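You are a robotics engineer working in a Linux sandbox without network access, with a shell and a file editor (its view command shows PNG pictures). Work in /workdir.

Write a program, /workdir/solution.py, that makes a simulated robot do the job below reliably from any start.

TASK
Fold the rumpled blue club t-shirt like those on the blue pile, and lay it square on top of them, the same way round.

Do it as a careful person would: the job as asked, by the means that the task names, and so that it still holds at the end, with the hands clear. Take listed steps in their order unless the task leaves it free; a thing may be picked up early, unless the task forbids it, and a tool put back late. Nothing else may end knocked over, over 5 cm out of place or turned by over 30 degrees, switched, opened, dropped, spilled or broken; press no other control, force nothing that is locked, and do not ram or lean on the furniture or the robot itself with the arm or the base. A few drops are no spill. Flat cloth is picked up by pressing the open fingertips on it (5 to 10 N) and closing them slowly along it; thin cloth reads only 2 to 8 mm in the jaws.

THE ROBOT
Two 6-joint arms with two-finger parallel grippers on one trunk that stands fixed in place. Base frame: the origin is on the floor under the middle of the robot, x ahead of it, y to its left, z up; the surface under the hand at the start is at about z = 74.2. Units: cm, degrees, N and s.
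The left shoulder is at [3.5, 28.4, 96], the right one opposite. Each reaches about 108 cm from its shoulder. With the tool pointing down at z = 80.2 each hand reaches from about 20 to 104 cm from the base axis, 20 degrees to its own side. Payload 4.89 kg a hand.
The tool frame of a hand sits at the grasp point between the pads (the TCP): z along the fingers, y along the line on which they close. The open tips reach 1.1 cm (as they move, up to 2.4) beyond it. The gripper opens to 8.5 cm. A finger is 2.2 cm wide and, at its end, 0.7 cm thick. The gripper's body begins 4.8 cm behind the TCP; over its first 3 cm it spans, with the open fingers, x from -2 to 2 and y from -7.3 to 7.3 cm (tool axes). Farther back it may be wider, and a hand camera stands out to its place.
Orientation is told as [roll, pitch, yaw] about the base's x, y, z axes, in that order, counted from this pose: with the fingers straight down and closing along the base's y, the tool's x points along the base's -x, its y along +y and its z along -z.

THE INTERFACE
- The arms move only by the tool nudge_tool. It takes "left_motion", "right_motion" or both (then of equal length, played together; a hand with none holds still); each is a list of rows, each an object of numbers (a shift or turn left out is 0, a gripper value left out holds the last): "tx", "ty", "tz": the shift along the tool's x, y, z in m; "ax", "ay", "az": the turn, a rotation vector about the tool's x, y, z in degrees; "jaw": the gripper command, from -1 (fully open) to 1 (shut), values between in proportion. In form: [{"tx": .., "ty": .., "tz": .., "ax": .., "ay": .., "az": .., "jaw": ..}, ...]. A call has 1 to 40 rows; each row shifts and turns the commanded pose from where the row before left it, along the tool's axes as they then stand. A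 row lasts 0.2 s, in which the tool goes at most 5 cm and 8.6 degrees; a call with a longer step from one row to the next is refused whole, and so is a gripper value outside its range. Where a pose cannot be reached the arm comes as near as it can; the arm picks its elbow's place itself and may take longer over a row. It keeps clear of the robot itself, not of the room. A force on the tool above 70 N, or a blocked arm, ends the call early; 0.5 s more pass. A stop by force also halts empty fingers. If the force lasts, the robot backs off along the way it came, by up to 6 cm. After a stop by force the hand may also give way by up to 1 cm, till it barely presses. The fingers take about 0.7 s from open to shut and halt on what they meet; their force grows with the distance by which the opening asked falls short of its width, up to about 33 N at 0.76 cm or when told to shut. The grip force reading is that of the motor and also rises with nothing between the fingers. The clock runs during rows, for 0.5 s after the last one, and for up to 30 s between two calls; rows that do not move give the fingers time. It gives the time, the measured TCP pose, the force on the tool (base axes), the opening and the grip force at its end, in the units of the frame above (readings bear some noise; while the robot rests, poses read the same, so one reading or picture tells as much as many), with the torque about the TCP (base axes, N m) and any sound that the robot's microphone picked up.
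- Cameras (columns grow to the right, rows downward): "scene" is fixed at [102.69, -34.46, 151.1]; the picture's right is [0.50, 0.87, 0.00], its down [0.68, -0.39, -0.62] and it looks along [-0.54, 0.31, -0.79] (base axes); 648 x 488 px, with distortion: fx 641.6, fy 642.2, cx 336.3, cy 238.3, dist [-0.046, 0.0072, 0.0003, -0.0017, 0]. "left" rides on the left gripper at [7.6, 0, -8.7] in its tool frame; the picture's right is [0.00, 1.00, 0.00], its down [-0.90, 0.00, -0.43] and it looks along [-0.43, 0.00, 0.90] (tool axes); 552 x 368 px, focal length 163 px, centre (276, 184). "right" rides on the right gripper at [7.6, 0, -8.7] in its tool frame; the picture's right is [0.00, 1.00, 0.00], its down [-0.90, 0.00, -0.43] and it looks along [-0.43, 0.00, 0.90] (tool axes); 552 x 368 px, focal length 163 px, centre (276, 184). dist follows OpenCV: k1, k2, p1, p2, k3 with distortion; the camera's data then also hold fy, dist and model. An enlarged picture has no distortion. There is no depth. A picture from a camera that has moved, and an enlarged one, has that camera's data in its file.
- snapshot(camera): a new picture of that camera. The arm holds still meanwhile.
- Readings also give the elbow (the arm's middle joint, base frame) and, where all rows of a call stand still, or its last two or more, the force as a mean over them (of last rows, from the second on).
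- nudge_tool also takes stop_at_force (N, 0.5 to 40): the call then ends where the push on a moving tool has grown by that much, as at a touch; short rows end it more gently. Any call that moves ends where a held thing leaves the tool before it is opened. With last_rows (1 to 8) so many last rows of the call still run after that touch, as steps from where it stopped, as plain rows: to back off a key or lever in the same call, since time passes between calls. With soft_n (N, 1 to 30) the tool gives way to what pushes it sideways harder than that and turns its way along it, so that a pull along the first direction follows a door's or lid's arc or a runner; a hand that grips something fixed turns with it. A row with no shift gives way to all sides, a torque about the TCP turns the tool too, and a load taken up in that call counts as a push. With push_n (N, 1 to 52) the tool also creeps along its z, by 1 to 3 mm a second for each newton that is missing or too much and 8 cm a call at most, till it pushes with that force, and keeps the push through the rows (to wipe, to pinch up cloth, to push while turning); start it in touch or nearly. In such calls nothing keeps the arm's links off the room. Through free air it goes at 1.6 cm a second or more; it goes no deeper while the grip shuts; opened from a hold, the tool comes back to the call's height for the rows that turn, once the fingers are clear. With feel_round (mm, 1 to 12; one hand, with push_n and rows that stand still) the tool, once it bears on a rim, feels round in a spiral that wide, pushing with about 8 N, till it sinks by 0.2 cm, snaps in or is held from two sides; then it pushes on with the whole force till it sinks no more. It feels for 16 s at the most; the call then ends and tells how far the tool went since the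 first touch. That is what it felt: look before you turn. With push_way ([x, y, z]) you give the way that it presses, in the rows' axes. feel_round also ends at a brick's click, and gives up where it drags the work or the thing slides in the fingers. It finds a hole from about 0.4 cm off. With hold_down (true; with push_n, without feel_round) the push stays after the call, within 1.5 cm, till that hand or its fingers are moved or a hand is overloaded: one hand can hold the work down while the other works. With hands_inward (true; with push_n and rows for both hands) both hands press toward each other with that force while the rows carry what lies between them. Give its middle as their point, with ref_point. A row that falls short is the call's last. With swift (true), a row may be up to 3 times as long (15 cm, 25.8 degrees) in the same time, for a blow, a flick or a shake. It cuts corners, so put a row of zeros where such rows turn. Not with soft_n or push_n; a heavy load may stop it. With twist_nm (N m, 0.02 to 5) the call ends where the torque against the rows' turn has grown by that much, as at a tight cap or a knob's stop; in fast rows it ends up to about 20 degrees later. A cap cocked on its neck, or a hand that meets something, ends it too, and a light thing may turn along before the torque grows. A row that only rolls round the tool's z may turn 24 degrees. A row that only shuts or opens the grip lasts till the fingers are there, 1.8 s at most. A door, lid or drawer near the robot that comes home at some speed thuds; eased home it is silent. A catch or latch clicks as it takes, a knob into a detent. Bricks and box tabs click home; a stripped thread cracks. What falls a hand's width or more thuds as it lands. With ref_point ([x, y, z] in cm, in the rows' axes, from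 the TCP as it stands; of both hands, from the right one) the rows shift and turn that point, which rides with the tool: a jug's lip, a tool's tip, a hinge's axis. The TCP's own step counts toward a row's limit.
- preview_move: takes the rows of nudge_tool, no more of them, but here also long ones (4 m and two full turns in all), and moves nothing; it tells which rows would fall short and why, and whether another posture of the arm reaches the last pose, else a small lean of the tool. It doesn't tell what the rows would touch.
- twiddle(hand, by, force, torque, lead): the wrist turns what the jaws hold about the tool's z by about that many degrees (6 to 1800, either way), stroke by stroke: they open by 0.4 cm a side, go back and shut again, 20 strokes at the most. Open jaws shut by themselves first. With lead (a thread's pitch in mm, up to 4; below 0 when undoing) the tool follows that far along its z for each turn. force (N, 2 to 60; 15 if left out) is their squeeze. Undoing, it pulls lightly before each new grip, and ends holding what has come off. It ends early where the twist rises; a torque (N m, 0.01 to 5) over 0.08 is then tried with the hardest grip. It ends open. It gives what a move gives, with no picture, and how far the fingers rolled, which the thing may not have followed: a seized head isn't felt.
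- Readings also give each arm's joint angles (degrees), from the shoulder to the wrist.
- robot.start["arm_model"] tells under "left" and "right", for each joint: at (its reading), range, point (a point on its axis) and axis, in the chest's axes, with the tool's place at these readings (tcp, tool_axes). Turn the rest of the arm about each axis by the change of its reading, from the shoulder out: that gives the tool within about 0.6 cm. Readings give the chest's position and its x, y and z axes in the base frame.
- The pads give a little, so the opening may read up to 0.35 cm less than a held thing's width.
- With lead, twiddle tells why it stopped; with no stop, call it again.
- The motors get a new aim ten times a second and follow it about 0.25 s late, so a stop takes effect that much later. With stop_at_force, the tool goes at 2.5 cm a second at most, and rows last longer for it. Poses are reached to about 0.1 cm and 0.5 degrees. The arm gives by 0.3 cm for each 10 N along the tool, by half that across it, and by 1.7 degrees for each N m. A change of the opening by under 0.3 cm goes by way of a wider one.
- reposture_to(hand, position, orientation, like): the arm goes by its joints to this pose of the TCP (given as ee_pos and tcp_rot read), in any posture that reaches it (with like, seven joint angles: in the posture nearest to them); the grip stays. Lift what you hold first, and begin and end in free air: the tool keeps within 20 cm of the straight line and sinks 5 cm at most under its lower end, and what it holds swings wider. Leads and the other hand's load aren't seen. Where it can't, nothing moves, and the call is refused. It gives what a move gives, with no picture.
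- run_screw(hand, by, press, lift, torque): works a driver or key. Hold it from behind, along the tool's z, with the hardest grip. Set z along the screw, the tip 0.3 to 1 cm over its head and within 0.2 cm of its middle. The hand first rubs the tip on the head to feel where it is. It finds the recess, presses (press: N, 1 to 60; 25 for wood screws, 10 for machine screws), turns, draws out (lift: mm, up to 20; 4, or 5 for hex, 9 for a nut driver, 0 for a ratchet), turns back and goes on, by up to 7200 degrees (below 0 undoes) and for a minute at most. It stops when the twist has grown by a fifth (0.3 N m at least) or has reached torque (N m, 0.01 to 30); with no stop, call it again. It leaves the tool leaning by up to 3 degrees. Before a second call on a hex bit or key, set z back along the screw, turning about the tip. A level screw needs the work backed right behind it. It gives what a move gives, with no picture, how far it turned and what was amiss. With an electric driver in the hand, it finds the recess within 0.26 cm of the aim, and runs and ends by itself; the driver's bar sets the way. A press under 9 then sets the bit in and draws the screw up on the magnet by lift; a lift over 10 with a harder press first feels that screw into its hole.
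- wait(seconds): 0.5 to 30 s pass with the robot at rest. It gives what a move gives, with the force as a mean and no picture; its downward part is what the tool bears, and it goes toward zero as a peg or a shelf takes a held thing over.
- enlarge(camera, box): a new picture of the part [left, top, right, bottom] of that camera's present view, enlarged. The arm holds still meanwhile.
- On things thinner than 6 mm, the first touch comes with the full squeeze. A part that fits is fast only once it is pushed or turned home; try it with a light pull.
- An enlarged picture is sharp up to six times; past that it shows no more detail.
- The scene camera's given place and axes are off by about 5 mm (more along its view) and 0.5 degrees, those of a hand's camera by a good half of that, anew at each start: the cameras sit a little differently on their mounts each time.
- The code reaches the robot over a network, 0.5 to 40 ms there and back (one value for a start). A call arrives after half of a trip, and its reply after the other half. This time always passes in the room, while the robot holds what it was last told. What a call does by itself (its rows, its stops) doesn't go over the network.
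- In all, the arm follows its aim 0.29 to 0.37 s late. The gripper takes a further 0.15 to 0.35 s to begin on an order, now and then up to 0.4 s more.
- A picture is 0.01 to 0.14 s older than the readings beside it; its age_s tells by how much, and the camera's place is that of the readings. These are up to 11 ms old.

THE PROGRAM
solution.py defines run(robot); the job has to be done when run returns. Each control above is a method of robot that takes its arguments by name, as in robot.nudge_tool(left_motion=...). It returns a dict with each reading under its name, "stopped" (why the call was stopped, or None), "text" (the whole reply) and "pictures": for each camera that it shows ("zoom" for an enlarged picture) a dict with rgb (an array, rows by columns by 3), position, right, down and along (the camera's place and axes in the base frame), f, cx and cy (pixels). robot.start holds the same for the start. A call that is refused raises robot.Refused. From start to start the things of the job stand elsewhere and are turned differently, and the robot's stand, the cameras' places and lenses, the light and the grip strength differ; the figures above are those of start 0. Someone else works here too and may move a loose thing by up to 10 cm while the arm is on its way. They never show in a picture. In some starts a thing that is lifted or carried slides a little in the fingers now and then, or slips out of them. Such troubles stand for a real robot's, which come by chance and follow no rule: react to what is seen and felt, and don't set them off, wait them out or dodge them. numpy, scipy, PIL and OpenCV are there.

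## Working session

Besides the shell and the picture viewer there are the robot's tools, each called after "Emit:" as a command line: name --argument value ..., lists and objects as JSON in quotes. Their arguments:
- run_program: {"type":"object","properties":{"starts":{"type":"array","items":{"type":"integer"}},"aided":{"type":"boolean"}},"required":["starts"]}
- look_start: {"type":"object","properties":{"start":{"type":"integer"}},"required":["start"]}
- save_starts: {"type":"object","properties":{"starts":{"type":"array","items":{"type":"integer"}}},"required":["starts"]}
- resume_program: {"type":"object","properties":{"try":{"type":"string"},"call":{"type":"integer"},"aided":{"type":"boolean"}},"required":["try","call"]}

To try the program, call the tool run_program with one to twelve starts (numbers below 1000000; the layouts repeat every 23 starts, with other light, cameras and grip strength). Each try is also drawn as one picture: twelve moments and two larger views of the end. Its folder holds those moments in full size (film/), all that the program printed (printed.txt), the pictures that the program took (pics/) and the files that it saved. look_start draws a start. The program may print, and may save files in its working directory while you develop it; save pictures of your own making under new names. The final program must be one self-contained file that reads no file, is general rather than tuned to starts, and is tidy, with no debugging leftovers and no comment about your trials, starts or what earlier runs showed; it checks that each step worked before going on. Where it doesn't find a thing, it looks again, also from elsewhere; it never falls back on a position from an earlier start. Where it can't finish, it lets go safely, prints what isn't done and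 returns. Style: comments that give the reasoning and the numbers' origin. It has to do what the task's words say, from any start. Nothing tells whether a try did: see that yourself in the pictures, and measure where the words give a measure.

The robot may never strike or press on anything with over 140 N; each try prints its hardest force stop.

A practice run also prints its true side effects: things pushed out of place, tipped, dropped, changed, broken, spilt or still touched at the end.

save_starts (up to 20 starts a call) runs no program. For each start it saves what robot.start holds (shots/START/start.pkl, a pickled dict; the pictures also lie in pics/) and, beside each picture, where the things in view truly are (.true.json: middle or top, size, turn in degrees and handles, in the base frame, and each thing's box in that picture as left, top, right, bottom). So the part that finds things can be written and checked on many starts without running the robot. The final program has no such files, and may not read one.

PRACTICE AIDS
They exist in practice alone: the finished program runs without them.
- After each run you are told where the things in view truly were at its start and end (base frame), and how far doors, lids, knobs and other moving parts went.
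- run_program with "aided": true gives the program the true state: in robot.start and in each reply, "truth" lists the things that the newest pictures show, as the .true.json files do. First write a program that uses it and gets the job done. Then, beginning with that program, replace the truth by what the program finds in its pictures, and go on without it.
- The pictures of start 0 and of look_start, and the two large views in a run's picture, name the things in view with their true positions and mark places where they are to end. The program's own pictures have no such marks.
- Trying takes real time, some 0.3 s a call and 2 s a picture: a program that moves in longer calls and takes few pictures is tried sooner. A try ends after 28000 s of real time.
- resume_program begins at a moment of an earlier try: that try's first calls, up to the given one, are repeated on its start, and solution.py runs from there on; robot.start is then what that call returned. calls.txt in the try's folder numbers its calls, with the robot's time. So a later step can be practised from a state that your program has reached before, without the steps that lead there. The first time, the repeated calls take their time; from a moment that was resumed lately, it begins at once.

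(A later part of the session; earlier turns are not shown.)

View /workdir/dev/m.png

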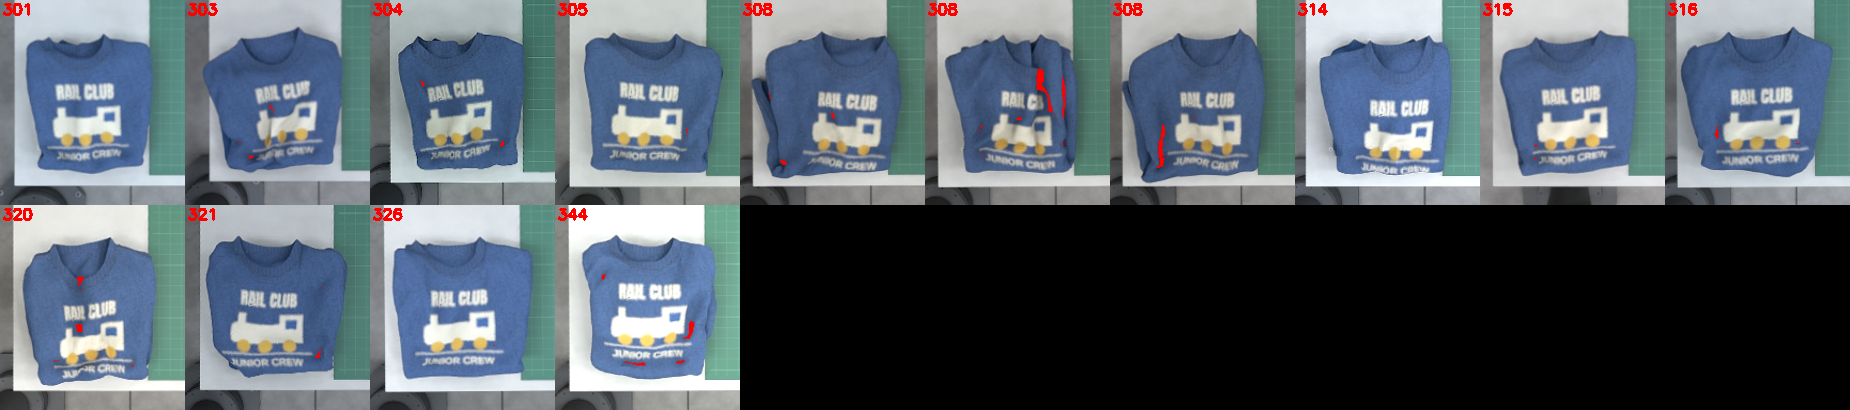

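View /workdir/runs/024_start303/film.png

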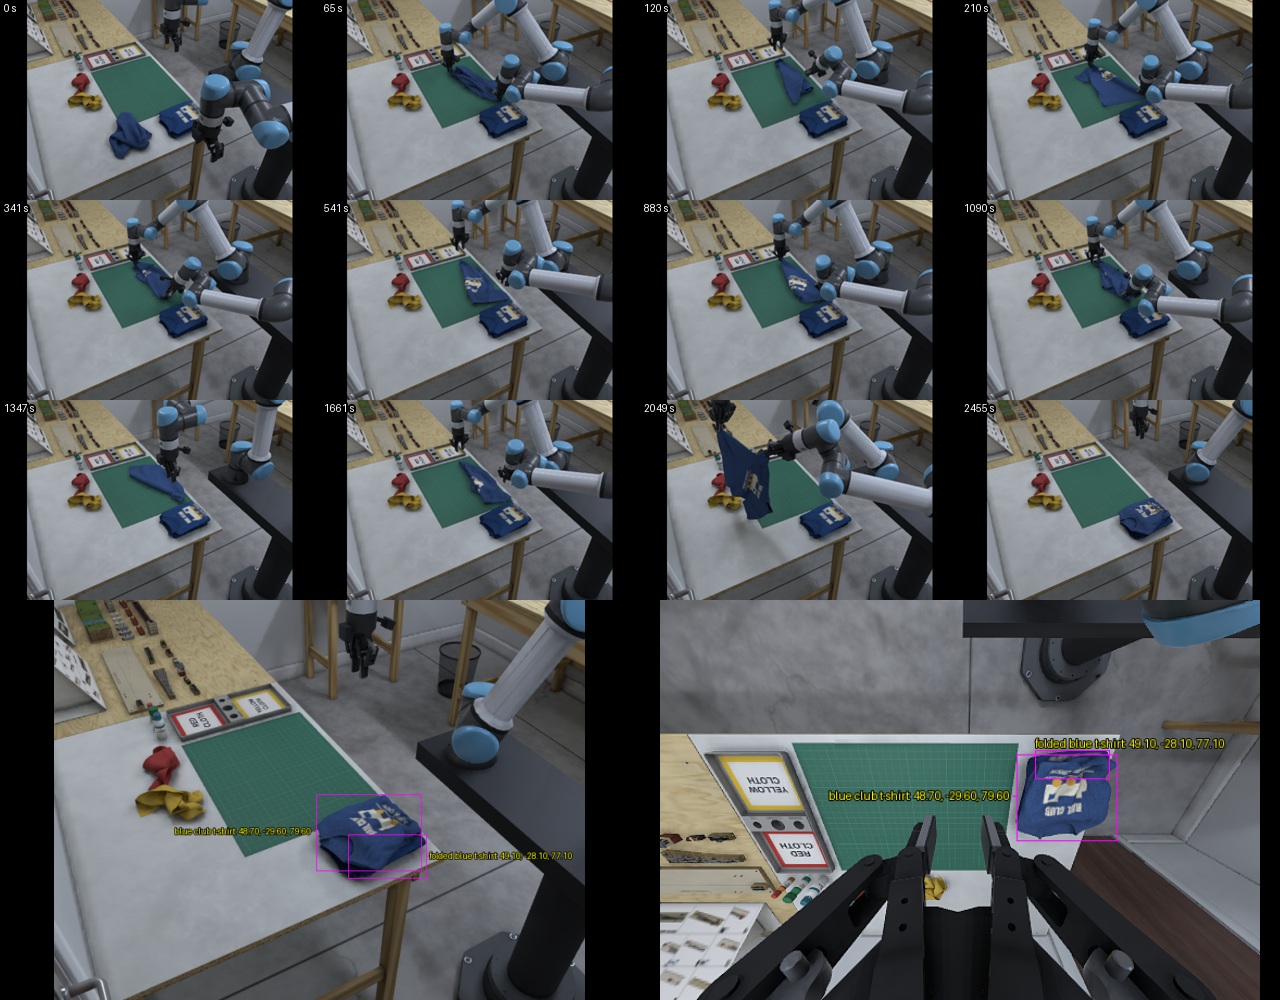

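```bash
cd /workdir && cat dev/all.py dev/final.py; grep -E "^(STEP|STATE|pile)" runs/024_start303/log.txt | awk '/^STATE/{s=$0} /^pile/{p=$2 $3} /^STEP/{print s " | pile " p " -> " $0}' | cut -c1-230
```

```text
# all.py RUN W COLS starts : every state picture of these starts
import sys, glob, numpy as np, cv2
run, W, C = sys.argv[1], int(sys.argv[2]), int(sys.argv[3]); rows=[]
for s in sys.argv[4:]:
    s,_,rng=s.partition(':'); lo,hi=(map(int,rng.split('-')) if rng else (0,999))
    d=f'runs/{run}_start{s}'; num=lambda f:int(f.rsplit('/',1)[1][1:-4]); fs=sorted(glob.glob(d+'/s[0-9]*.png'),key=num); vs=sorted(glob.glob(d+'/v[0-9]*.png'),key=num)
    if vs and (not fs or num(vs[-1])>num(fs[-1])): fs.append(vs[-1])
    st={}; nx={}; n=0
    for l in open(d+'/log.txt'):
        w=l.split()
        if l.startswith('STATE'): n=int(w[1]); st[n]=' '.join(w[4:]).replace('[ ','[').replace('  ',' ')
        if l.startswith('STEP'): nx[n]=nx.get(n,'')+' '+w[1]
        if 'push_n' in l: nx[n]=nx.get(n,'')+' '+','.join(x[2:] for x in w if x.startswith('w0'))
        if l.startswith('MISHAP'): nx[n]=nx.get(n,'')+'!'
    r=[]
    for f in fs:
        n=num(f)
        if not lo<=n<=hi: continue
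        im=cv2.imread(f); k=min(W/im.shape[1], W*0.85/im.shape[0]); im=cv2.resize(im,None,fx=k,fy=k,interpolation=cv2.INTER_AREA)
        im=np.pad(im,((0,int(W*.85)+2-im.shape[0]),(0,W+2-im.shape[1]),(0,0)))
        t=st.get(n,''); K=W//6
        for y,lab in ((12,f'{s}/{n}'+nx.get(n,'')),(im.shape[0]-16,t[:K]),(im.shape[0]-5,t[K:])):
            cv2.putText(im,lab,(2,y),0,0.35,(0,0,0),3);cv2.putText(im,lab,(2,y),0,0.35,(255,255,255),1)
        r.append(im)
    rows+=r
while len(rows)%C: rows.append(rows[0]*0)
cv2.imwrite('dev/m.png',np.vstack([np.hstack(rows[i:i+C]) for i in range(0,len(rows),C)]))
# final.py RUN starts : the last view of the pile, in the pile's frame, with the pile's outline and measures
import sys; sys.path.insert(0,'/workdir/dev')
from off import *
import glob, re
tiles=[]
for s in sys.argv[2:]:
    d=f'/workdir/runs/{sys.argv[1]}_start{s}'; n=0; sq=None
    for l in open(d+'/log.txt'):
        w=l.split()
        if l.startswith('view'): n=int(w[1])
        if l.startswith('pile') and w[1]!='None': m=re.match(r'pile \[(.*), (.*)\] (\S+)',l); P=list(map(float,m.groups()))
        if l.startswith('STATE'): st=l
        if l.startswith('SQUARE'): sq=(n,P,st,l)
    if not sq: continue
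    n,P,st,l=sq; v=pickle.load(open(f'{d}/v{n:02d}.pkl','rb')); pile=S.Pose2(P[2],np.array(P[:2])-S.turned(S.PACK_MIDDLE,P[2]))
    view=S.View(v['camera'],v['low'],v['high'],v['z'],8); c=S.cloths(view)[0]; q=pile.pattern(c.points)-S.PACK_MIDDLE
    wid=[np.ptp(q[abs(q[:,0]-x)<.5,1]) for x in (-9,-4,1,6)]
    cr=[np.array(eval(re.sub(r'\s+',',',x.strip().replace('[ ','[').replace(' ]',']')))) for x in re.findall(r'\[.*?\]',st)]
    print(s,'x',q[:,0].min().round(1),q[:,0].max().round(1),'y',q[:,1].min().round(1),q[:,1].max().round(1),'widths',np.round(wid,1),'strip collar,hem',sum(cr).round(1),'print',(pile.pattern(c.print_middle())-S.PRINT).round(1),round(c.print_area))
    im=np.ascontiguousarray(np.uint8(255*(view.rgb[::-1,::-1,::-1]/255.)**.75)); px=lambda p: np.int32(np.array(view.shape)[::-1]-1-view.cells(p)[:,::-1])
    for p in px(pile.place(S.PACKED.edge)): cv2.circle(im,tuple(p),1,(0,255,255),-1)
    cv2.putText(im,s,(4,16),0,.55,(0,0,255),2); tiles.append(cv2.resize(im,(300,330)))
while len(tiles)%6: tiles.append(tiles[0]*0)
cv2.imwrite('/workdir/dev/m.png',np.vstack([np.hstack(tiles[i:i+6]) for i in range(0,len(tiles),6)]))
STATE 5 A345 P0 | pile [12.9,10.7] -> STEP corner right [48.6, 16.2, 74.2, -15.0, 0.0, -0.0]
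STATE 7 A593 P0 | pile [12.8,10.6] -> STEP ends left [4.7, -4.8, 74.5, -85.1, 1.3, -14.9] right [19.0, -44.0, 74.2, -70.1, 0.0, -0.0]
STATE 9 A731 P0 fold 1.18+0.0 up1 | pile [12.8,10.5] -> STEP corner right [12.2, -3.0, 74.2, -60.0, 0.0, -0.0]
STATE 11 A511 P0 | pile [12.8,10.7] -> STEP ends left [5.5, -14.9, 74.9, 96.3, 4.4, -39.8] right [9.5, -50.8, 74.2, -83.7, 0.0, -0.0]
STATE 13 A625 P0 | pile [12.8,10.7] -> STEP corner right [10.3, -26.4, 74.2, -15.0, 0.0, -0.0]
STATE 15 A592 P42 | pile [12.8,10.6] -> STEP ends left [5.5, -3.8, 74.4, -78.1, 2.1, -9.8] right [24.5, -41.1, 74.2, -63.1, 0.0, -0.0]
STATE 17 A766 P33 fold 0.85+0.2 up1 U1.87 x7.2 p0.5 b-3  | pile [12.8,10.6] -> STEP corner right [28.0, -41.2, 74.2, -60.0, 0.0, -0.0]
STATE 19 A593 P0 | pile [12.8,10.7] -> STEP ends left [0.9, -3.7, 74.6, -140.6, -15.5, -12.7] right [9.1, -50.2, 74.2, -80.6, 0.0, -0.0]
STATE 21 A866 P0 fold 0.73+0.0 up0 | pile [12.8,10.7] -> STEP corner right [25.9, -17.4, 74.2, -60.0, 0.0, -0.0]
STATE 23 A550 P27 | pile [12.8,10.7] -> STEP ends left [12.3, -8.3, 74.8, -223.6, 21.7, -20.7] right [12.8, -48.4, 74.2, -88.6, 0.0, -0.0]
STATE 25 A711 P50 fold 1.35+0.3 up1 U1.83 x7.0 p-5.8 b6  | pile [12.8,10.8] -> STEP corner right [28.6, -17.6, 74.2, -15.0, 0.0, -0.0]
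STATE 27 A602 P25 | pile [12.8,10.7] -> STEP ends left [5.8, -3.5, 74.4, -91.9, -0.3, -10.0] right [4.3, -46.7, 74.2, -91.9, -0.0, -0.0]
STATE 29 A905 P97 fold 0.52+0.0 up1 U1.61 x8.7 p-4.7 b1  | pile [12.8,10.5] -> STEP corner right [14.9, -48.4, 74.2, -60.0, 0.0, -0.0]
STATE 31 A636 P83 | pile [12.8,10.6] -> STEP ends left [0.3, -3.4, 74.5, -141.0, -11.7, -9.4] right [8.1, -50.0, 74.2, -81.0, 0.0, -0.0]
STATE 33 A974 P101 fold 0.46+0.0 up1 U1.55 x9.3 p-7.0 b4  | pile [12.8,10.5] -> STEP corner right [16.5, -49.6, 74.2, -60.0, 0.0, -0.0]
STATE 35 A650 P89 | pile [12.8,10.6] -> STEP ends left [1.1, -4.5, 74.5, -126.6, -8.9, -12.0] right [8.3, -50.2, 74.2, -81.6, 0.0, -0.0]
STATE 37 A958 P102 fold 0.46+0.0 up1 U1.59 x8.2 p-3.9 b2  | pile [12.8,10.7] -> STEP corner right [16.6, -50.7, 74.2, -60.0, 0.0, -0.0]
STATE 39 A718 P79 fold 1.18+0.3 up1 | pile [12.8,10.5] -> STEP ends left [1.7, -3.5, 74.4, -126.4, -5.9, -8.0] right [8.9, -49.3, 74.2, -81.4, 0.0, -0.0]
STATE 41 A954 P96 fold 0.59+0.0 up1 U1.47 x8.0 p-5.9 b0  | pile [12.8,10.4] -> STEP corner right [13.4, -47.5, 74.2, -60.0, 0.0, -0.0]
STATE 43 A637 P50 | pile [12.8,10.6] -> STEP ends left [0.8, -3.2, 74.5, -140.9, -11.6, -9.5] right [8.6, -49.3, 74.2, -80.9, 0.0, -0.0]
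STATE 45 A979 P103 fold 0.50+0.0 up1 U1.63 x6.3 p7.8 b1  | pile [12.8,10.7] -> STEP corner right [17.6, -50.9, 74.2, -60.0, 0.0, -0.0]
STATE 47 A645 P46 | pile [12.8,10.6] -> STEP ends left [2.0, -3.8, 74.4, -111.7, -3.7, -9.3] right [9.0, -50.2, 74.2, -81.7, 0.0, -0.0]
STATE 49 A963 P101 fold 0.37+0.0 up1 U1.55 x8.9 p-7.1 b2  | pile [12.8,10.7] -> STEP corner right [16.9, -50.6, 74.2, -60.0, 0.0, -0.0]
STATE 51 A748 P91 fold 0.89+0.3 up1 | pile [12.8,10.6] -> STEP ends left [4.7, -4.3, 74.4, -84.7, 0.9, -10.0] right [9.0, -50.2, 74.2, -84.7, 0.0, -0.0]
STATE 53 A809 P98 fold 0.77+0.0 up0 U1.74 x9.3 p-5.6 b1  | pile [12.8,10.7] -> STEP corner right [16.5, -50.4, 74.2, -60.0, 0.0, -0.0]
STATE 55 A617 P91 | pile [12.8,10.6] -> STEP ends left [0.9, -3.7, 74.6, 38.5, -15.7, -12.4] right [8.3, -49.9, 74.2, -81.5, 0.0, -0.0]
STATE 57 A759 P1 fold 1.24+0.1 up0 | pile [12.2,11.7] -> STEP flank left [18.7, -8.7, 74.9, 106.4, 11.3, -38.4] right [11.3, -37.9, 74.2, -103.6, -0.0, -0.0]
STATE 59 A958 P105 fold 0.90+0.2 up1 U0.66 x2.1 p1.7 b1  | pile [12.3,10.9] -> STEP crease left [20.2, -3.4, 74.8, -209.3, 26.2, -14.7] right [-0.2, -14.8, 74.2, -164.3, -0.0, -0.0]
STATE 61 A985 P102 fold 1.42+0.0 up1 U0.69 x3.5 p8.9 b-13 [14.9  6.6] | pile [12.2,11.7] -> STEP corner right [29.8, -41.5, 74.2, -60.0, 0.0, -0.0]
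STATE 63 A545 P82 U1.45 x4.0 p-0.4 b-1  | pile [12.2,11.7] -> STEP ends left [4.2, -8.2, 74.6, -97.2, -2.5, -19.8] right [10.2, -50.4, 74.2, -82.2, 0.0, -0.0]
STATE 65 A803 P13 fold 1.05+0.1 up0 | pile [12.3,11.1] -> STEP corner right [16.7, -3.1, 74.2, -60.0, 0.0, -0.0]
STATE 67 A564 P2 | pile [12.2,11.7] -> STEP ends left [10.4, -8.7, 74.8, 92.1, 1.1, -30.0] right [12.0, -50.5, 74.2, -87.9, 0.0, -0.0]
STATE 69 A1059 P1 fold 0.36+0.1 up0 | pile [12.3,11.7] -> STEP corner right [6.4, -45.2, 74.2, -60.0, 0.0, -0.0]
STATE 71 A627 P0 | pile [12.3,11.4] -> STEP ends left [7.4, -3.2, 74.4, -73.8, 2.8, -9.6] right [8.3, -49.4, 74.2, -88.8, 0.0, -0.0]
STATE 73 A949 P0 fold 0.39+0.0 up0 | pile [12.4,11.7] -> STEP corner right [17.3, -51.8, 74.2, -60.0, 0.0, -0.0]
STATE 75 A599 P0 | pile [12.3,11.7] -> STEP ends left [6.6, -5.7, 74.5, -88.3, 0.4, -15.0] right [7.9, -50.1, 74.2, -88.3, 0.0, -0.0]
STATE 77 A783 P0 fold 0.79+0.0 up1 | pile [12.2,11.0] -> STEP corner right [16.0, -48.5, 74.2, -60.0, 0.0, -0.0]
STATE 79 A549 P0 | pile [12.3,11.8] -> STEP ends left [2.9, -2.7, 74.4, -97.6, -1.3, -9.9] right [9.1, -49.4, 74.2, -82.6, 0.0, -0.0]
STATE 81 A603 P0 | pile [12.3,11.6] -> STEP corner right [26.7, -21.7, 74.2, -15.0, 0.0, -0.0]
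STATE 83 A677 P0 | pile [12.3,11.7] -> STEP ends left [5.8, -2.5, 74.4, -75.7, 2.5, -9.7] right [17.0, -46.3, 74.2, -75.7, 0.0, -0.0]
STATE 85 A967 P0 fold 0.64+0.0 up0 | pile [12.3,11.7] -> STEP corner right [34.9, -46.4, 74.2, -60.0, 0.0, -0.0]
STATE 87 A718 P0 fold 0.65+0.0 up0 | pile [12.2,11.2] -> STEP ends left [16.5, -3.1, 74.6, -68.7, 7.3, -18.6] right [9.0, -50.4, 74.2, -98.7, -0.0, -0.0]
STATE 89 A863 P19 fold 0.73+0.0 up1 | pile [12.2,11.2] -> STEP flank left [-0.3, -2.5, 74.4, 36.5, -8.0, -5.9] right [26.2, -23.1, 74.2, -38.5, 0.0, -0.0]
STATE 91 A579 P0 | pile [12.3,12.4] -> STEP corner right [1.2, -43.1, 74.2, -15.0, 0.0, -0.0]
STATE 93 A686 P0 | pile [12.4,12.4] -> STEP ends left [6.1, -2.2, 74.4, -70.3, 3.4, -9.4] right [22.0, -46.6, 74.2, -70.3, 0.0, -0.0]
STATE 95 A928 P0 fold 0.39+0.0 up0 | pile [12.3,12.4] -> STEP corner right [-0.9, -4.0, 74.3, 0.0, -5.0, -0.0]
STATE 97 A611 P0 | pile [12.4,12.4] -> STEP ends left [6.0, -8.8, 74.8, 78.3, -6.1, -29.4] right [8.6, -51.4, 74.2, -86.7, 0.0, -0.0]
STATE 99 A956 P99 fold 0.30+0.0 up1 U1.63 x6.7 p0.9 b10  | pile [12.2,12.0] -> STEP corner right [16.9, -48.3, 74.2, -60.0, 0.0, -0.0]
STATE 101 A566 P50 | pile [12.3,12.2] -> STEP ends left [0.1, -3.7, 74.5, 40.6, -11.4, -9.8] right [9.0, -48.9, 74.2, -79.4, 0.0, -0.0]
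STATE 103 A838 P0 fold 1.03+0.0 up0 | pile [12.2,12.4] -> STEP flank left [24.9, -2.3, 74.8, 94.0, 2.4, -34.9] right [10.9, -30.2, 74.2, -116.0, -0.0, -0.0]
STATE 105 A1068 P0 fold 0.57+0.0 up0 | pile [12.2,12.4] -> STEP flank left [1.0, -10.3, 74.7, -36.6, 20.1, -14.9] right [26.8, -6.0, 74.2, 8.4, 0.0, 0.0]
STATE 107 A1239 P101 fold 0.75+0.0 up1 U1.26 x3.6 p2.9 b-4  | pile [12.3,12.4] -> STEP flank left [1.6, -12.3, 74.8, 92.8, 1.5, -30.0] right [11.3, -41.9, 74.2, -72.2, 0.0, -0.0]
STATE 109 A1286 P108 fold 0.58+0.0 up1 U0.87 x3.2 p3.6 b-4  | pile [12.3,12.4] -> STEP flank left [-0.8, -11.3, 74.7, 78.5, -5.0, -24.5] right [9.5, -41.2, 74.2, -71.5, 0.0, -0.0]
STATE 111 A1311 P109 fold 0.59+0.0 up1 U0.80 x2.6 p2.3 b-1  | pile [12.3,12.4] -> STEP corner right [34.9, -37.7, 74.2, -60.0, 0.0, -0.0]
STATE 113 A538 P26 | pile [12.3,12.4] -> STEP ends left [3.4, -9.5, 74.7, 83.1, -3.0, -24.8] right [9.2, -49.4, 74.2, -81.9, 0.0, -0.0]
STATE 115 A630 P91 U2.03 x9.1 p-0.2 b-16  | pile [12.3,12.4] -> STEP corner right [16.9, -3.4, 74.2, -15.0, 0.0, -0.0]
STATE 117 A500 P72 U1.93 x4.6 p-4.9 b-10  | pile [12.2,12.5] -> STEP ends left [5.8, -2.7, 74.4, -71.1, 3.2, -9.5] right [19.7, -43.4, 74.2, -71.1, 0.0, -0.0]
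STATE 119 A741 P27 fold 1.22+0.3 up0 | pile [12.3,12.4] -> STEP flank left [11.2, -5.8, 74.6, -49.8, 12.9, -15.3] right [30.3, -28.5, 74.2, -49.8, 0.0, -0.0]
STATE 121 A1183 P89 fold 1.15+0.0 up1 U1.36 x3.3 p3.7 b10  | pile [12.3,12.4] -> STEP flank left [0.1, -10.6, 74.7, 76.4, -5.9, -24.3] right [9.2, -40.1, 74.2, -73.6, 0.0, -0.0]
STATE 123 A1249 P85 fold 1.03+0.0 up1 U1.02 x1.9 p3.0 b8  | pile [12.2,12.4] -> STEP flank left [-0.6, -10.3, 74.7, 76.1, -6.0, -24.3] right [8.7, -41.3, 74.2, -73.9, 0.0, -0.0]
STATE 125 A1299 P83 fold 0.88+0.1 up1 U0.67 x2.0 p2.9 b10  | pile [12.3,12.3] -> STEP crease left [12.2, -6.4, 74.7, 96.7, 2.9, -24.8] right [16.4, -42.3, 74.2, -83.3, 0.0, -0.0]
STATE 127 A960 P100 fold 0.79+0.0 up1 U0.36 x1.6 p2.2 b3 [8.2 4.8] | pile [12.1,11.8] -> STEP corner right [19.7, -39.5, 74.2, -60.0, 0.0, -0.0]
STATE 129 A486 P24 | pile [12.2,12.4] -> STEP ends left [-0.9, -10.7, 74.7, 74.8, -6.6, -24.1] right [9.6, -49.2, 74.2, -75.2, 0.0, -0.0]
STATE 131 A956 P0 fold 0.68+0.0 up1 | pile [12.2,11.9] -> STEP corner right [35.0, -31.3, 74.2, -60.0, 0.0, -0.0]
STATE 133 A591 P0 | pile [12.2,12.4] -> STEP ends left [1.3, -5.0, 74.5, -125.0, -8.6, -12.3] right [9.5, -49.0, 74.2, -80.0, 0.0, -0.0]
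STATE 135 A808 P0 fold 0.81+0.0 up1 | pile [12.2,12.3] -> STEP flank left [13.6, -5.0, 74.6, -67.2, 7.8, -18.4] right [31.4, -27.6, 74.2, -52.2, 0.0, -0.0]
STATE 137 A1038 P101 fold 0.49+0.2 up1 U0.93 x2.0 p2.0 b-6  | pile [12.1,11.5] -> STEP crease left [5.1, -3.3, 74.4, -64.7, 4.3, -9.0] right [20.8, -36.5, 74.2, -64.7, 0.0, -0.0]
STATE 139 A934 P103 U0.19 x0.7 p0.8 b-2 [7.4 7.6] neat | pile [12.2,12.1] -> STEP tuck left [3.8, -7.1, 74.6, -90.2, -0.1, -20.0] right [3.6, -43.0, 74.2, -90.2, -0.0, -0.0]
STATE 141 A735 P94 U0.21 x0.9 p1.0 b-0 [ 7.5 11.6] [9.3 5.7] neat | pile [12.3,12.4] -> STEP draw left [17.3, -6.8, 74.8, 103.9, 7.2, -29.1] right [5.1, -5.8, 74.4, 13.9, 9.7, 2.4]
STATE 143 A432 P14 U0.97 x0.7 p1.0 b-0 [ 7.5 11.6] [9.3 5.7] | pile [12.3,12.4] -> STEP stack left [7.5, -4.1, 74.8, -2.6, 35.0, -1.6] right [13.6, -4.4, 74.8, -2.6, -30.0, 1.3]
```

```bash
cd /workdir && ls && ls src dev runs | head -150 && wc -l src/*.py solution.py
```

```text
__pycache__
dev
pics
runs
s00.png
shots
solution.py
src
start0
dev:
__pycache__
after_ends.py
all.py
build.py
cal.pkl
col.py
draws.py
ed.py
ends.py
exp.py
fake.py
final.py
flat.py
grid.py
grips.py
last.py
lib.py
m.png
m1.png
m2.png
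mont.py
off.py
pre.py
reach.py
seq.py
sheet.py
sheet0.png
sheet1.png
sheet2.png
sheet3.png
sheet4.png
src_009
src_012
src_016
src_018
src_020
src_020b
src_021
src_022
src_023
src_024
stat.py
steps.sh
t.py
t_b.py
t_c.py
t_cal.py
t_cal2.py
t_half.py
t_map.py
t_order.py
t_plan.py
t_show.py
t_spread.py
tension.py
tucks.py
tucks2.py
vis.py
x.json
x_block.py
x_gap.py
x_job.py
x_main.py
x_stack.py
x_survey.py
xb.sh
xs.sh

runs:
004_start0
005_start10
005_start11
005_start18
005_start7
006_start10
006_start16
006_start18
006_start30
006_start33
006_start39
006_start41
006_start53
006_start62
006_start64
006_start7
006_start76
007_start10
007_start11
007_start16
007_start18
007_start30
007_start33
007_start34
007_start39
007_start41
007_start53
007_start56
007_start7
008_start0
008_start1
008_start10
008_start13
008_start14
008_start19
008_start2
008_start3
008_start4
008_start5
008_start7
008_start9
009_start0
009_start1
009_start10
009_start11
009_start12
009_start14
009_start18
009_start19
009_start23
009_start3
009_start5
009_start7
010_start0
010_start13
011_start12
012_start0
012_start1
012_start10
012_start13
012_start14
012_start19
012_start2
012_start3
012_start4
012_start5
012_start7
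012_start9
013_start19
014_start19
015_start19
016_start102
016_start46
016_start47
016_start48
016_start49
016_start50
016_start51
016_start55
016_start58
    84 src/a_head.py
   363 src/b_arms.py
   149 src/c_eyes.py
   380 src/d_shirt.py
    21 src/dev_hooks.py
   168 src/e_bench.py
   358 src/f_holds.py
    82 src/g_hands.py
   455 src/z_job.py
  2076 solution.py
  4136 total
```

```bash
cd /workdir && cat src/z_job.py
```

```text
# ---------------------------------------------------------------- the job

MOST_STEPS = 84             # a fold takes six steps when all goes well
# What differs between the ways to hang the shirt from both hands: how much it matters that the
# jaws close across the hands' line, their opening, how deep the cloth hangs, and the most that
# the hands can be apart.
Kind = collections.namedtuple("Kind", "name strictness opening depth widest")
BY_ENDS = Kind("ends", LOOSE, NARROW, DIAGONAL + 2, 53)
BY_FLANK = Kind("flank", LOOSE, NARROW, FROM_FLANK, 38)
BY_CREASE = Kind("crease", STRICT, WIDE, FROM_CREASE, 40)
CHECKED = vec(-18, 0, 18)   # where along the shirt its creases are judged
# One such hold: its own cost, the two places (the left hand's first), the lays that may follow,
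# the hands' distance once the cloth is taut, and the sides that will then lie tucked under.
Hold = collections.namedtuple("Hold", "kind cost points lays span tucked", defaults=[()])


def landmark(cloth, shape, point):
    """Where to pinch the corner of the real cloth that is nearest to this corner of the fitted
    shape, and whether another layer is in the way (see Fold.overlap)."""
    place = shape.where(point)
    out = unit(place - shape.where(0.9 * point))
    near = cloth.near(place, 6)
    if not len(near):
        return place, 2
    overlap = shape.overlap(point)
    if not overlap or cloth.distance(place)[0] > -3.5:
        corner = near[np.argmax(near @ out - 0.5 * np.abs((near - place) @ across(out)))]
        place = cloth.near(corner, 3.4).mean(0)
    return place, overlap


def which_end(shape, place):
    """1 if the fitted shape's edge nearest to this place is in the collar's half, else -1."""
    return 1 if PATTERN.edge[np.argmin(length(shape.where(PATTERN.edge) - place)), 0] > 0 else -1


def within_edge(cloth, line):
    """The point 2 cm before this line, of points 0.2 cm apart, last leaves the cloth."""
    inside = np.flatnonzero(cloth.distance(line) < 0)
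    return line[inside[-1] - 10] if len(inside) > 10 else None


def crease_ends(cloth, spread, side, offsets):
    """The two places to pinch on a line along this side, 2 cm within the cloth's real ends.
    `offsets` tells the line's distance from the middle line, by x."""
    x = np.arange(HEM - 4, NECK + 4, 0.2)
    line = spread.place(np.c_[x, side * np.broadcast_to(offsets(x), x.shape)])
    if np.sum(cloth.distance(line) < 0) > 100:
        return np.array([within_edge(cloth, line), within_edge(cloth, line[::-1])])


def crease_aim(x):
    """Where to pinch for a crease. The soft fold bulges by 0.3 cm, and the hem's corners spread
    by as much again when the strip is halved."""
    return CREASE - np.interp(x, [HEM, NECK], [0.8, 0.3])


def crease_error(spread, side):
    return np.abs(spread.crease(side, CHECKED) - CREASE).max()


def is_neat(cloth, spread):
    """Flat, with nothing sticking out, and creased about where the pile's shirts are."""
    if spread.misfit(cloth) > 0.8 or spread.errors(cloth).max() > 3 or spread.pleat > 3:
        return False
    if len(spread.creases) == 1:
        return crease_error(spread, *spread.creases) < 2.5
    off_centre = spread.crease(1, PRINT[0]) - spread.width(PRINT[0]) / 2
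    too_wide = spread.width(CHECKED) - 2 * CREASE
    return abs(off_centre) < 1.8 and -1.8 < too_wide.min() and too_wide.max() < 2.2


class Job:
    """Each step begins with a fresh look, so a shirt that has slipped, been moved or fallen
    badly is simply taken up again from the state that it is in."""

    def __init__(self, robot):
        self.rig = Rig(robot)
        self.hands = Hands(self.rig)
        self.library = FoldLibrary()
        self.bench = self.planner = None
        self.steps = []
        self.tucked = ()        # the sides that should be lying tucked under
        self.chance = np.random.default_rng(0)

    def run(self):
        self.bench = Bench(self.rig)
        self.planner = Planner(self.bench)
        for _ in range(MOST_STEPS):
            try:
                if self.step(self.survey() if self.steps else self.bench.heap):
                    return
            except Mishap as mishap:
                dev("MISHAP", mishap)  # DEV
                self.steps.append("mishap")
                self.recover()
        self.bench.find_shirt()  # DEV
        raise Stuck("the shirt would not lie as it should")

    def survey(self):
        """Look at the pile, on which the plans depend, and at the shirt."""
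        if self.bench.follow_pile():
            self.planner = Planner(self.bench)
        return self.bench.find_shirt()

    def step(self, cloth):
        """Do the most advanced thing that the shirt's state allows. True when all is done."""
        if cloth is None:
            return self.unstack()
        spread = fit_spread(cloth, self.tucked)
        neat = spread and self.tucked and is_neat(cloth, spread)
        dev_state(cloth, spread, None, neat)  # DEV
        strip = neat and len(self.tucked) == 2
        if strip and self.tries("draw", "stack") < 3 and self.stack(spread):
            fussy = len(self.steps) < MOST_STEPS / 3        # while there is ample time to do better
            return self.bench.lies_square(self.bench.look_at_pile(), fussy) or self.unstack()
        if neat and len(self.tucked) == 1 and self.tries("tuck") < 4 and self.tuck(cloth, spread):
            return False
        if spread and (spread.misfit(cloth) > 2.1 or abs(spread.bend) > 25 or spread.pleat > 10):
            spread = None
        holds = []
        if spread and spread.face_up and self.tries("crease") < 6:
            holds += self.crease_holds(cloth, spread)
        # With a single fold the shirt covers at least half of its 1400 square cm.
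        folds = fit_fold(cloth, self.library) if cloth.area > 700 and len(self.tucked) < 2 else []
        dev_state(cloth, spread, folds, neat)  # DEV
        shapes = [(fold.misfit + fold.doubt, fold) for fold in folds[:1]]
        shapes += [(spread.misfit(cloth) + 0.2, spread)] if spread else []
        off, shape = min(shapes, key=lambda pair: pair[0], default=(np.inf, None))
        if off > (0.7 if self.streak("corner") else 1.55):      # a cone can mimic a fold
            shape = None
        if shape and self.tries("flank") < 4:
            holds += self.flank_holds(cloth, shape)
        if self.rehang(holds):
            return False
        if self.steps[-1:] == ["corner"] or self.steps[-3:] == ["corner", "ends", "mishap"]:
            if (not self.tries("ends") or cloth.area < 700) and self.rehang(self.end_holds(cloth)):
                return False
        self.take_corner(cloth, shape)
        return False

    def tries(self, *names):
        """How often these steps were begun since the shirt last hung from one corner."""
        since = itertools.takewhile(lambda step: step != "corner", self.steps[::-1])
        return sum(step in names for step in since)

    def streak(self, name):
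        """How often this step has just been done in a row."""
        return len(list(itertools.takewhile(lambda step: step == name, self.steps[::-1])))

    def whim(self):
        """A random cost that grows with recent mishaps, so that they are not simply repeated."""
        return self.chance.uniform(0, 6 * self.steps[-4:].count("mishap"))

    def begin(self, name, grips, opening, outline):
        self.steps.append(name)
        dev("STEP", name, *[x for h in grips for x in (h, grips[h])])  # DEV
        self.hands.pinch(grips, opening)
        self.bench.expected = bounds(outline, 6)

    def recover(self):
        """After a mishap, set down whatever is still held."""
        rig, hands = self.rig, self.hands
        for _ in range(3):
            try:
                high = [h for h in hands.holding if rig.width(h) >= HELD
                        and rig.aim[h][2] > self.bench.ground(rig.aim[h][:2]) + 5]
                if high:
                    hand = min(high, key=lambda h: self.planner.cone_lays(h).costs.min())
                    hands.keep(hand)
                    self.steps.append("corner")
                    self.trail_alone(self.planner.cone_lays(hand))
                elif hands.holding:
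                    hands.release(vec(0, 0))
                return
            except Mishap as mishap:
                dev("MISHAP again", mishap)  # DEV
                rig.part()
        raise Stuck("the arms are blocked")

    def take_corner(self, cloth, shape):
        """Hang the shirt from one corner, which shakes out any tangle, and trail it."""
        options = [(-40 * sharp + self.chance.uniform(0, self.steps.count("corner")), point)
                   for _, point, sharp in cloth.tips()]
        for side in (1, -1) if shape else ():   # from a hem corner the opposite cuff hangs lowest
            point, overlap = landmark(cloth, shape, CORNER * [1, side])
            options.append((10 * overlap - 27, point))
        # Where it was just held to no avail, layers may be bunched; they would stay so.
        bunched = lambda point: any(length(point - place) < 7 for place in self.hands.let_go)
        self.take_best_corner([(cost + 12 * bunched(point), point) for cost, point in options
                               if cloth.distance(point)[0] < 0], cloth, shape)

    def take_best_corner(self, options, cloth, shape=None):
        best = np.inf, None, None
        for (cost, point), hand in itertools.product(options, HANDS):
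            lays = self.planner.corner_lays(hand, which_end(shape, point) if shape else 0)
            cost += lays.costs.min() + self.whim()
            if cost < best[0] and point[0] > 1.2 - RIM:
                end = lays.ends[np.argmin(lays.costs)]
                grips, strain = choose_grips(self.bench, {hand: point}, 0, end, 0)
                best = min(best, (cost + strain, grips, lays), key=lambda option: option[0])
        _, grips, lays = best
        if grips is None:
            raise Stuck("the shirt is out of reach")
        self.begin("corner", grips, NARROW, cloth.edge)
        self.trail_alone(lays)

    def trail_alone(self, lays):
        here = self.hands.middle()
        lay = lays.some(np.argmin(lays.costs + length(lays.before(CONE) - here) / 100))
        self.tucked = ()
        self.bench.expected = bounds(lay.place(grid([0, CONE + 4], [-11, 11])), 6)
        stations = lay.stations(CONE, 0, None)
        self.hands.carry([(0.8 * here + 0.2 * stations[0][0], TABLE + 38, 0, None), *stations])
        self.hands.release(lay.ways)

    def end_holds(self, cloth):
        """The trailed shirt by its two ends. Between two opposite corners it hangs with a single
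        fold, which can be recognised."""
        # The sense decides which layer ends on top. After failures it is varied.
        bias = self.chance.uniform(-1, 1) * min(self.steps.count("corner") - 1, 6)
        return [Hold(BY_ENDS, bias * sense - length(a[0] - b[0]) - 15 * (a[2] + b[2]),
                     np.array([a[1], b[1]]), self.planner.ends_lays(sense), ENDS_SPAN)
                for a, b in itertools.permutations(cloth.tips(), 2) for sense in (1, -1)
                if length(a[0] - b[0]) > 28]

    def flank_holds(self, cloth, shape):
        """By the cuff and the hem corner of one side. No cloth lies beyond that line, so the
        shirt hangs in one layer and can be laid flat, either side up."""
        holds = []
        for side in (1, -1):
            points, overlaps = zip(*(landmark(cloth, shape, point) for point in flank_hold(side)))
            if max(overlaps) < 2 and length(points[0] - points[1]) > 20:
                true_side = side if shape.face_up else -side
                cost = 25 + 8 * sum(overlaps)       # dearer than going on to a crease
                holds += [Hold(BY_FLANK, cost + (0 if up else 3), np.array(points)[::order],
                               self.planner.flank_lays(true_side, order, up), length(CUFF - CORNER))
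                          for order in self.planner.orders() for up in (True, False)]
        return holds

    def crease_holds(self, cloth, spread):
        """The face-up shirt by the line of one crease. That draws out any pleat and lets the
        other side fall open, and as it is trailed down again the flap comes to lie underneath."""
        holds = []
        for side in (1, -1):
            if side in spread.creases:      # a good crease is kept, by pinching just within it
                usable = crease_error(spread, side) < 1.5
                points = crease_ends(cloth, spread, side, lambda x: spread.crease(side, x) - 1.2)
            else:                           # the other flap must not reach under this pinch
                usable = spread.crease(-side, HEM) > 5.5
                points = crease_ends(cloth, spread, side, crease_aim)
            if not usable or points is None:
                continue
            doubt = np.array([spread.misfit(cloth, point) for point in points])
            if doubt.max() < 1.0:
                cost = 15 * (doubt - 0.4).clip(0).sum() + 12 * max(self.streak("crease") - 1, 0)
                holds += [Hold(BY_CREASE, cost, points[::order],
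                               self.planner.crease_lays(side, order),
                               length(points[0] - points[1]), (side,))
                          for order in self.planner.orders()]
        return holds

    def lift(self, here, lay, depth, turn, span):
        """Stations from the table to the end of a lay; at the second the shirt hangs free."""
        over = (here + lay.before(depth / 2)) / 2
        return [(over, TABLE + 0.8 * depth, turn / 2, None), *lay.stations(depth, turn, span)]

    def rehang(self, holds):
        """Take the best of these holds, lift the shirt, stretch it and trail it down again.
        False if none is within reach."""
        planner, hands = self.planner, self.hands
        options = []
        for hold in holds:
            if hold.points[:, 0].min() > 1.2 - RIM:
                pinch = planner.pair(hold.points[None], hold.kind.strictness)[0]
                costs = (hold.lays.costs + hold.cost + self.whim()
                         + planner.turn_cost(hold.points[0] - hold.points[1], hold.lays.lines))
                options += [(costs[k] + min(pinch, 15), costs[k], hold, hold.lays.some(k))
                            for k in np.argsort(costs)[:2]]
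        best = np.inf, None
        for estimate, cost, hold, lay in sorted(options, key=lambda option: option[0])[:14]:
            if estimate < best[0] - 1:
                turn = planner.turn(hold.points[0] - hold.points[1], lay.lines)
                grips, strain = self.try_out(hold.points, hold.kind.strictness, self.lift(
                    hold.points.mean(0), lay, hold.kind.depth, turn, hold.span))
                dev("  option", hold.kind.name, hold.points, "own", float(hold.cost), "lay", lay.costs, lay.ends, bearing(lay.ways), "turn", turn, "estimate", estimate - cost, "strain", strain)  # DEV
                if cost + strain < best[0] and strain < 45:
                    best = cost + strain, (grips, hold, lay)
        if best[1] is None:
            return False
        grips, hold, lay = best[1]
        name, _, opening, depth, widest = hold.kind
        self.begin(name, grips, opening, lay.place(grid([-2, depth + 2], [-26, 26])))
        self.tucked = ()

        def stations():
            return self.lift(hands.middle(), lay, depth, planner.turn(hands.bar(), lay.lines), None)

        hands.carry(stations()[:2])
        hands.stretch(widest)
        hands.carry(stations()[2:])
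        self.tucked = hold.tucked
        hands.release(lay.ways)
        return True

    def try_out(self, points, strictness, stations):
        """The grips for two points and the cost of going on through the stations, in thought."""
        end, _, turn, span = stations[-1]
        points = dict(zip(HANDS, points))
        grips, cost = choose_grips(self.bench, points, strictness, end, turn, span)
        try:
            return grips, cost + (self.rig.sweep(grips, stations)[1] if grips else 0)
        except Mishap:
            return None, np.inf

    def tuck(self, cloth, spread):
        """Lift the second side by its crease line just until its flap hangs, and trail it back."""
        side = -self.tucked[0]
        # Half of the first crease's error is made up for, to keep the width.
        points = crease_ends(cloth, spread, side,
                             lambda x: crease_aim(x) + 0.5 * (CREASE - spread.crease(-side, x)))
        if points is None or points[:, 0].min() < 1.2 - RIM:
            return False
        out = turned(vec(0, side), spread.angle)
        arc = [(points.mean(0) - back * out, TABLE + height, 0, None) for back, height in ARC]
        grips, cost = min((self.try_out(points[::order], STRICT, arc) for order in (1, -1)),
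                          key=lambda option: option[1])
        dev("  option tuck", points, cost)  # DEV
        if cost > 30:
            return False
        self.begin("tuck", grips, WIDE, spread.outline())
        self.tucked = (1, -1)
        self.hands.carry(arc, step=3.5)
        self.hands.release(out)
        return True

    def draw(self, spread, shift, order):
        """Draw the strip lengthwise by one end and find it again. None if it is out of reach."""
        along = heading(spread.axis().angle) * shift
        points = spread.axis().place(end_hold(shift)[::order])
        end = points.mean(0) + along - GATHERED * unit(along)
        floor = self.bench.ground(np.linspace(points, points + along, 9)).max()
        stations = [(place, floor + height, 0, None)
                    for place, height in ((points.mean(0), 3), (end, 3), (end, 1.5))]
        grips, cost = self.try_out(points, LOOSE, stations)
        dev("  option draw", points, shift, cost)  # DEV
        if not grips:
            return None
        self.begin("draw", grips, WIDE, spread.outline() + along)
        self.hands.carry(stations, step=3)
        self.hands.release(unit(along))
        cloth = self.bench.find_shirt()
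        spread = cloth and follow_strip(cloth, spread, along)
        dev_state(cloth, spread, None, is_neat(cloth, spread))  # DEV
        if not spread or spread.misfit(cloth) > 1.5:
            raise Mishap("the strip has come undone")
        return spread

    def halving_grips(self, spread, stations):
        """The best grips on the middle of the strip, or None."""
        axis, options = spread.axis(), []
        for inset in INSET - vec(0, 0.5, 1, 1.6):       # the arms may need more room
            half = spread.width(HALFWAY) / 2 - inset
            points = axis.place([(HALFWAY, half), (HALFWAY, -half)])
            grips, cost = self.try_out(points, STRICTEST, stations)
            if grips:
                # Askew jaws also gather cloth sideways; close together they would pleat the chest.
                askew = max(abs((pose[3] - axis.angle) % 180 - 90) for pose in grips.values())
                wanted = np.interp(askew, [20, 45], [INSET, INSET - 1.6])
                options.append((cost + 10 * abs(inset - wanted), grips))
            dev("  option stack", points, cost)  # DEV
        return min(options, key=lambda option: option[0])[1] if options else None

    def stack(self, spread):
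        """Lift the strip by its middle, which folds it in half, and trail it onto the pile.
        False if it lies where that cannot be done."""
        bench, planner, hands = self.bench, self.planner, self.hands
        if not bench.find_pile(bench.pile.place(PACK_MIDDLE), spread.outline()):
            return False
        costs = planner.finishing(lambda points: spread.axis().place(points)[None], 0)
        choice = min(costs, key=lambda key: costs[key][0])
        dev("  halving", costs[None], choice, costs[choice])  # DEV
        if costs[choice][0] > 42:
            return False
        if choice and not (spread := self.draw(spread, *choice)):
            return False
        axis, way = spread.axis(), -heading(bench.pile.angle)
        lay = Lays(bench.pile.place([HALFWAY + 0.42 * WIDE, 0]), way, -1, 0)
        turn = planner.turn(heading(axis.angle + 90), lay.lines)
        # Up until the halves and their sleeves hang clear of the pile, over to its far end, and
        # then forward as fast as down.
        stations = [(axis.place([HALFWAY, 0]), PILE_TOP + 26, 0, None)] + [
            (lay.before(back), PILE_TOP + height, turn, None)
            for back, height in ((24, 27), (23, 20), (6, 5.5), (0, 1.5))]
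        grips = self.halving_grips(spread, stations)
        if not grips:
            if choice:
                raise Mishap("the drawn strip is out of reach")
            return False
        self.begin("stack", grips, WIDE, bench.pile_outline(0))
        self.tucked = ()
        hands.carry(stations[:2], step=3.5)
        dev_scene(self.rig, vec(*hands.middle(), PILE_TOP + 12))  # DEV
        hands.carry([(end, z, 0, None) for end, z, _, _ in stations[2:]], step=3)
        hands.release(way)
        return True

    def unstack(self):
        """Take a shirt that lies badly on the pile off again, to start afresh."""
        bench = self.bench
        cloth = bench.look_at_pile()
        if cloth is None or len(self.steps) > MOST_STEPS - 30:      # too late to start afresh
            raise Stuck("the shirt does not lie square on the pile")
        if self.steps[-9:] == ["unstack", "corner", "mishap"] * 3:
            raise Stuck("no loose shirt is to be found, beside the pile or on it")
        self.steps.append("unstack")
        dev("STEP unstack")  # DEV
        # Where it overhangs far, the cloth is surely the loose shirt; else its chest is taken.
        # Near the pile's edge a finger would slip down the side and shove the pile.
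        options = [(0, point) for _, point, _ in cloth.tips() if bench.off_pile(point) > 4]
        options += [(6 - spot[0] / 3, bench.pile.place(PACK_MIDDLE + spot))
                    for spot in grid([0, 6], [-4, 0, 4])]
        self.take_best_corner(options, cloth)
        return False

    def finish(self):
        """Let go of whatever is held, and clear the hands."""
        try:
            self.recover()
            self.rig.travel({h: self.rig.idle(h) for h in HANDS})
        except (Stuck, Mishap) as trouble:
            print("The hands could not be cleared:", trouble)


def dev_state(cloth, spread, folds, neat):  # DEV
    v = cloth.view; im = np.ascontiguousarray(v.rgb[::-1, ::-1, ::-1])  # DEV
    px = lambda p: np.int32(np.array(v.shape)[::-1] - 1 - v.cells(p)[:, ::-1])  # DEV
    text = f"A{cloth.area:.0f} P{cloth.print_area:.0f}"  # DEV
    if folds: text += f" fold {folds[0].misfit:.2f}+{folds[0].doubt:.1f} up{folds[0].face_up:d}"  # DEV
    if spread: text += f" {'U' if spread.face_up else 'D'}{spread.misfit(cloth):.2f} x{spread.errors(cloth).max():.1f} p{spread.pleat:.1f} b{spread.bend:.0f} " + " ".join(str(c.round(1)) for c in spread.creases.values()) + " neat" * bool(neat)  # DEV
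    if folds:  # DEV
        for q, t in zip(px(folds[0].where(PATTERN.edge)), (folds[0].beyond(PATTERN.edge) > 0) == folds[0].flap_on_top): cv2.circle(im, tuple(q), 1, (0, 255, 255) if t else (60, 60, 255), -1)  # DEV
    elif spread:  # DEV
        for q in px(spread.outline())[::2]: cv2.circle(im, tuple(q), 1, (0, 255, 0), -1)  # DEV
    cv2.imwrite(f"s{_n[0]:02d}.png", im); dev("STATE", _n[0], text)  # DEV


def run(robot):
    robot = DevResume(robot)  # DEV
    job = Job(robot)
    try:
        job.run()
    except (Stuck, Mishap) as trouble:
        print("The shirt is not folded and stacked:", trouble)
    job.finish()
```

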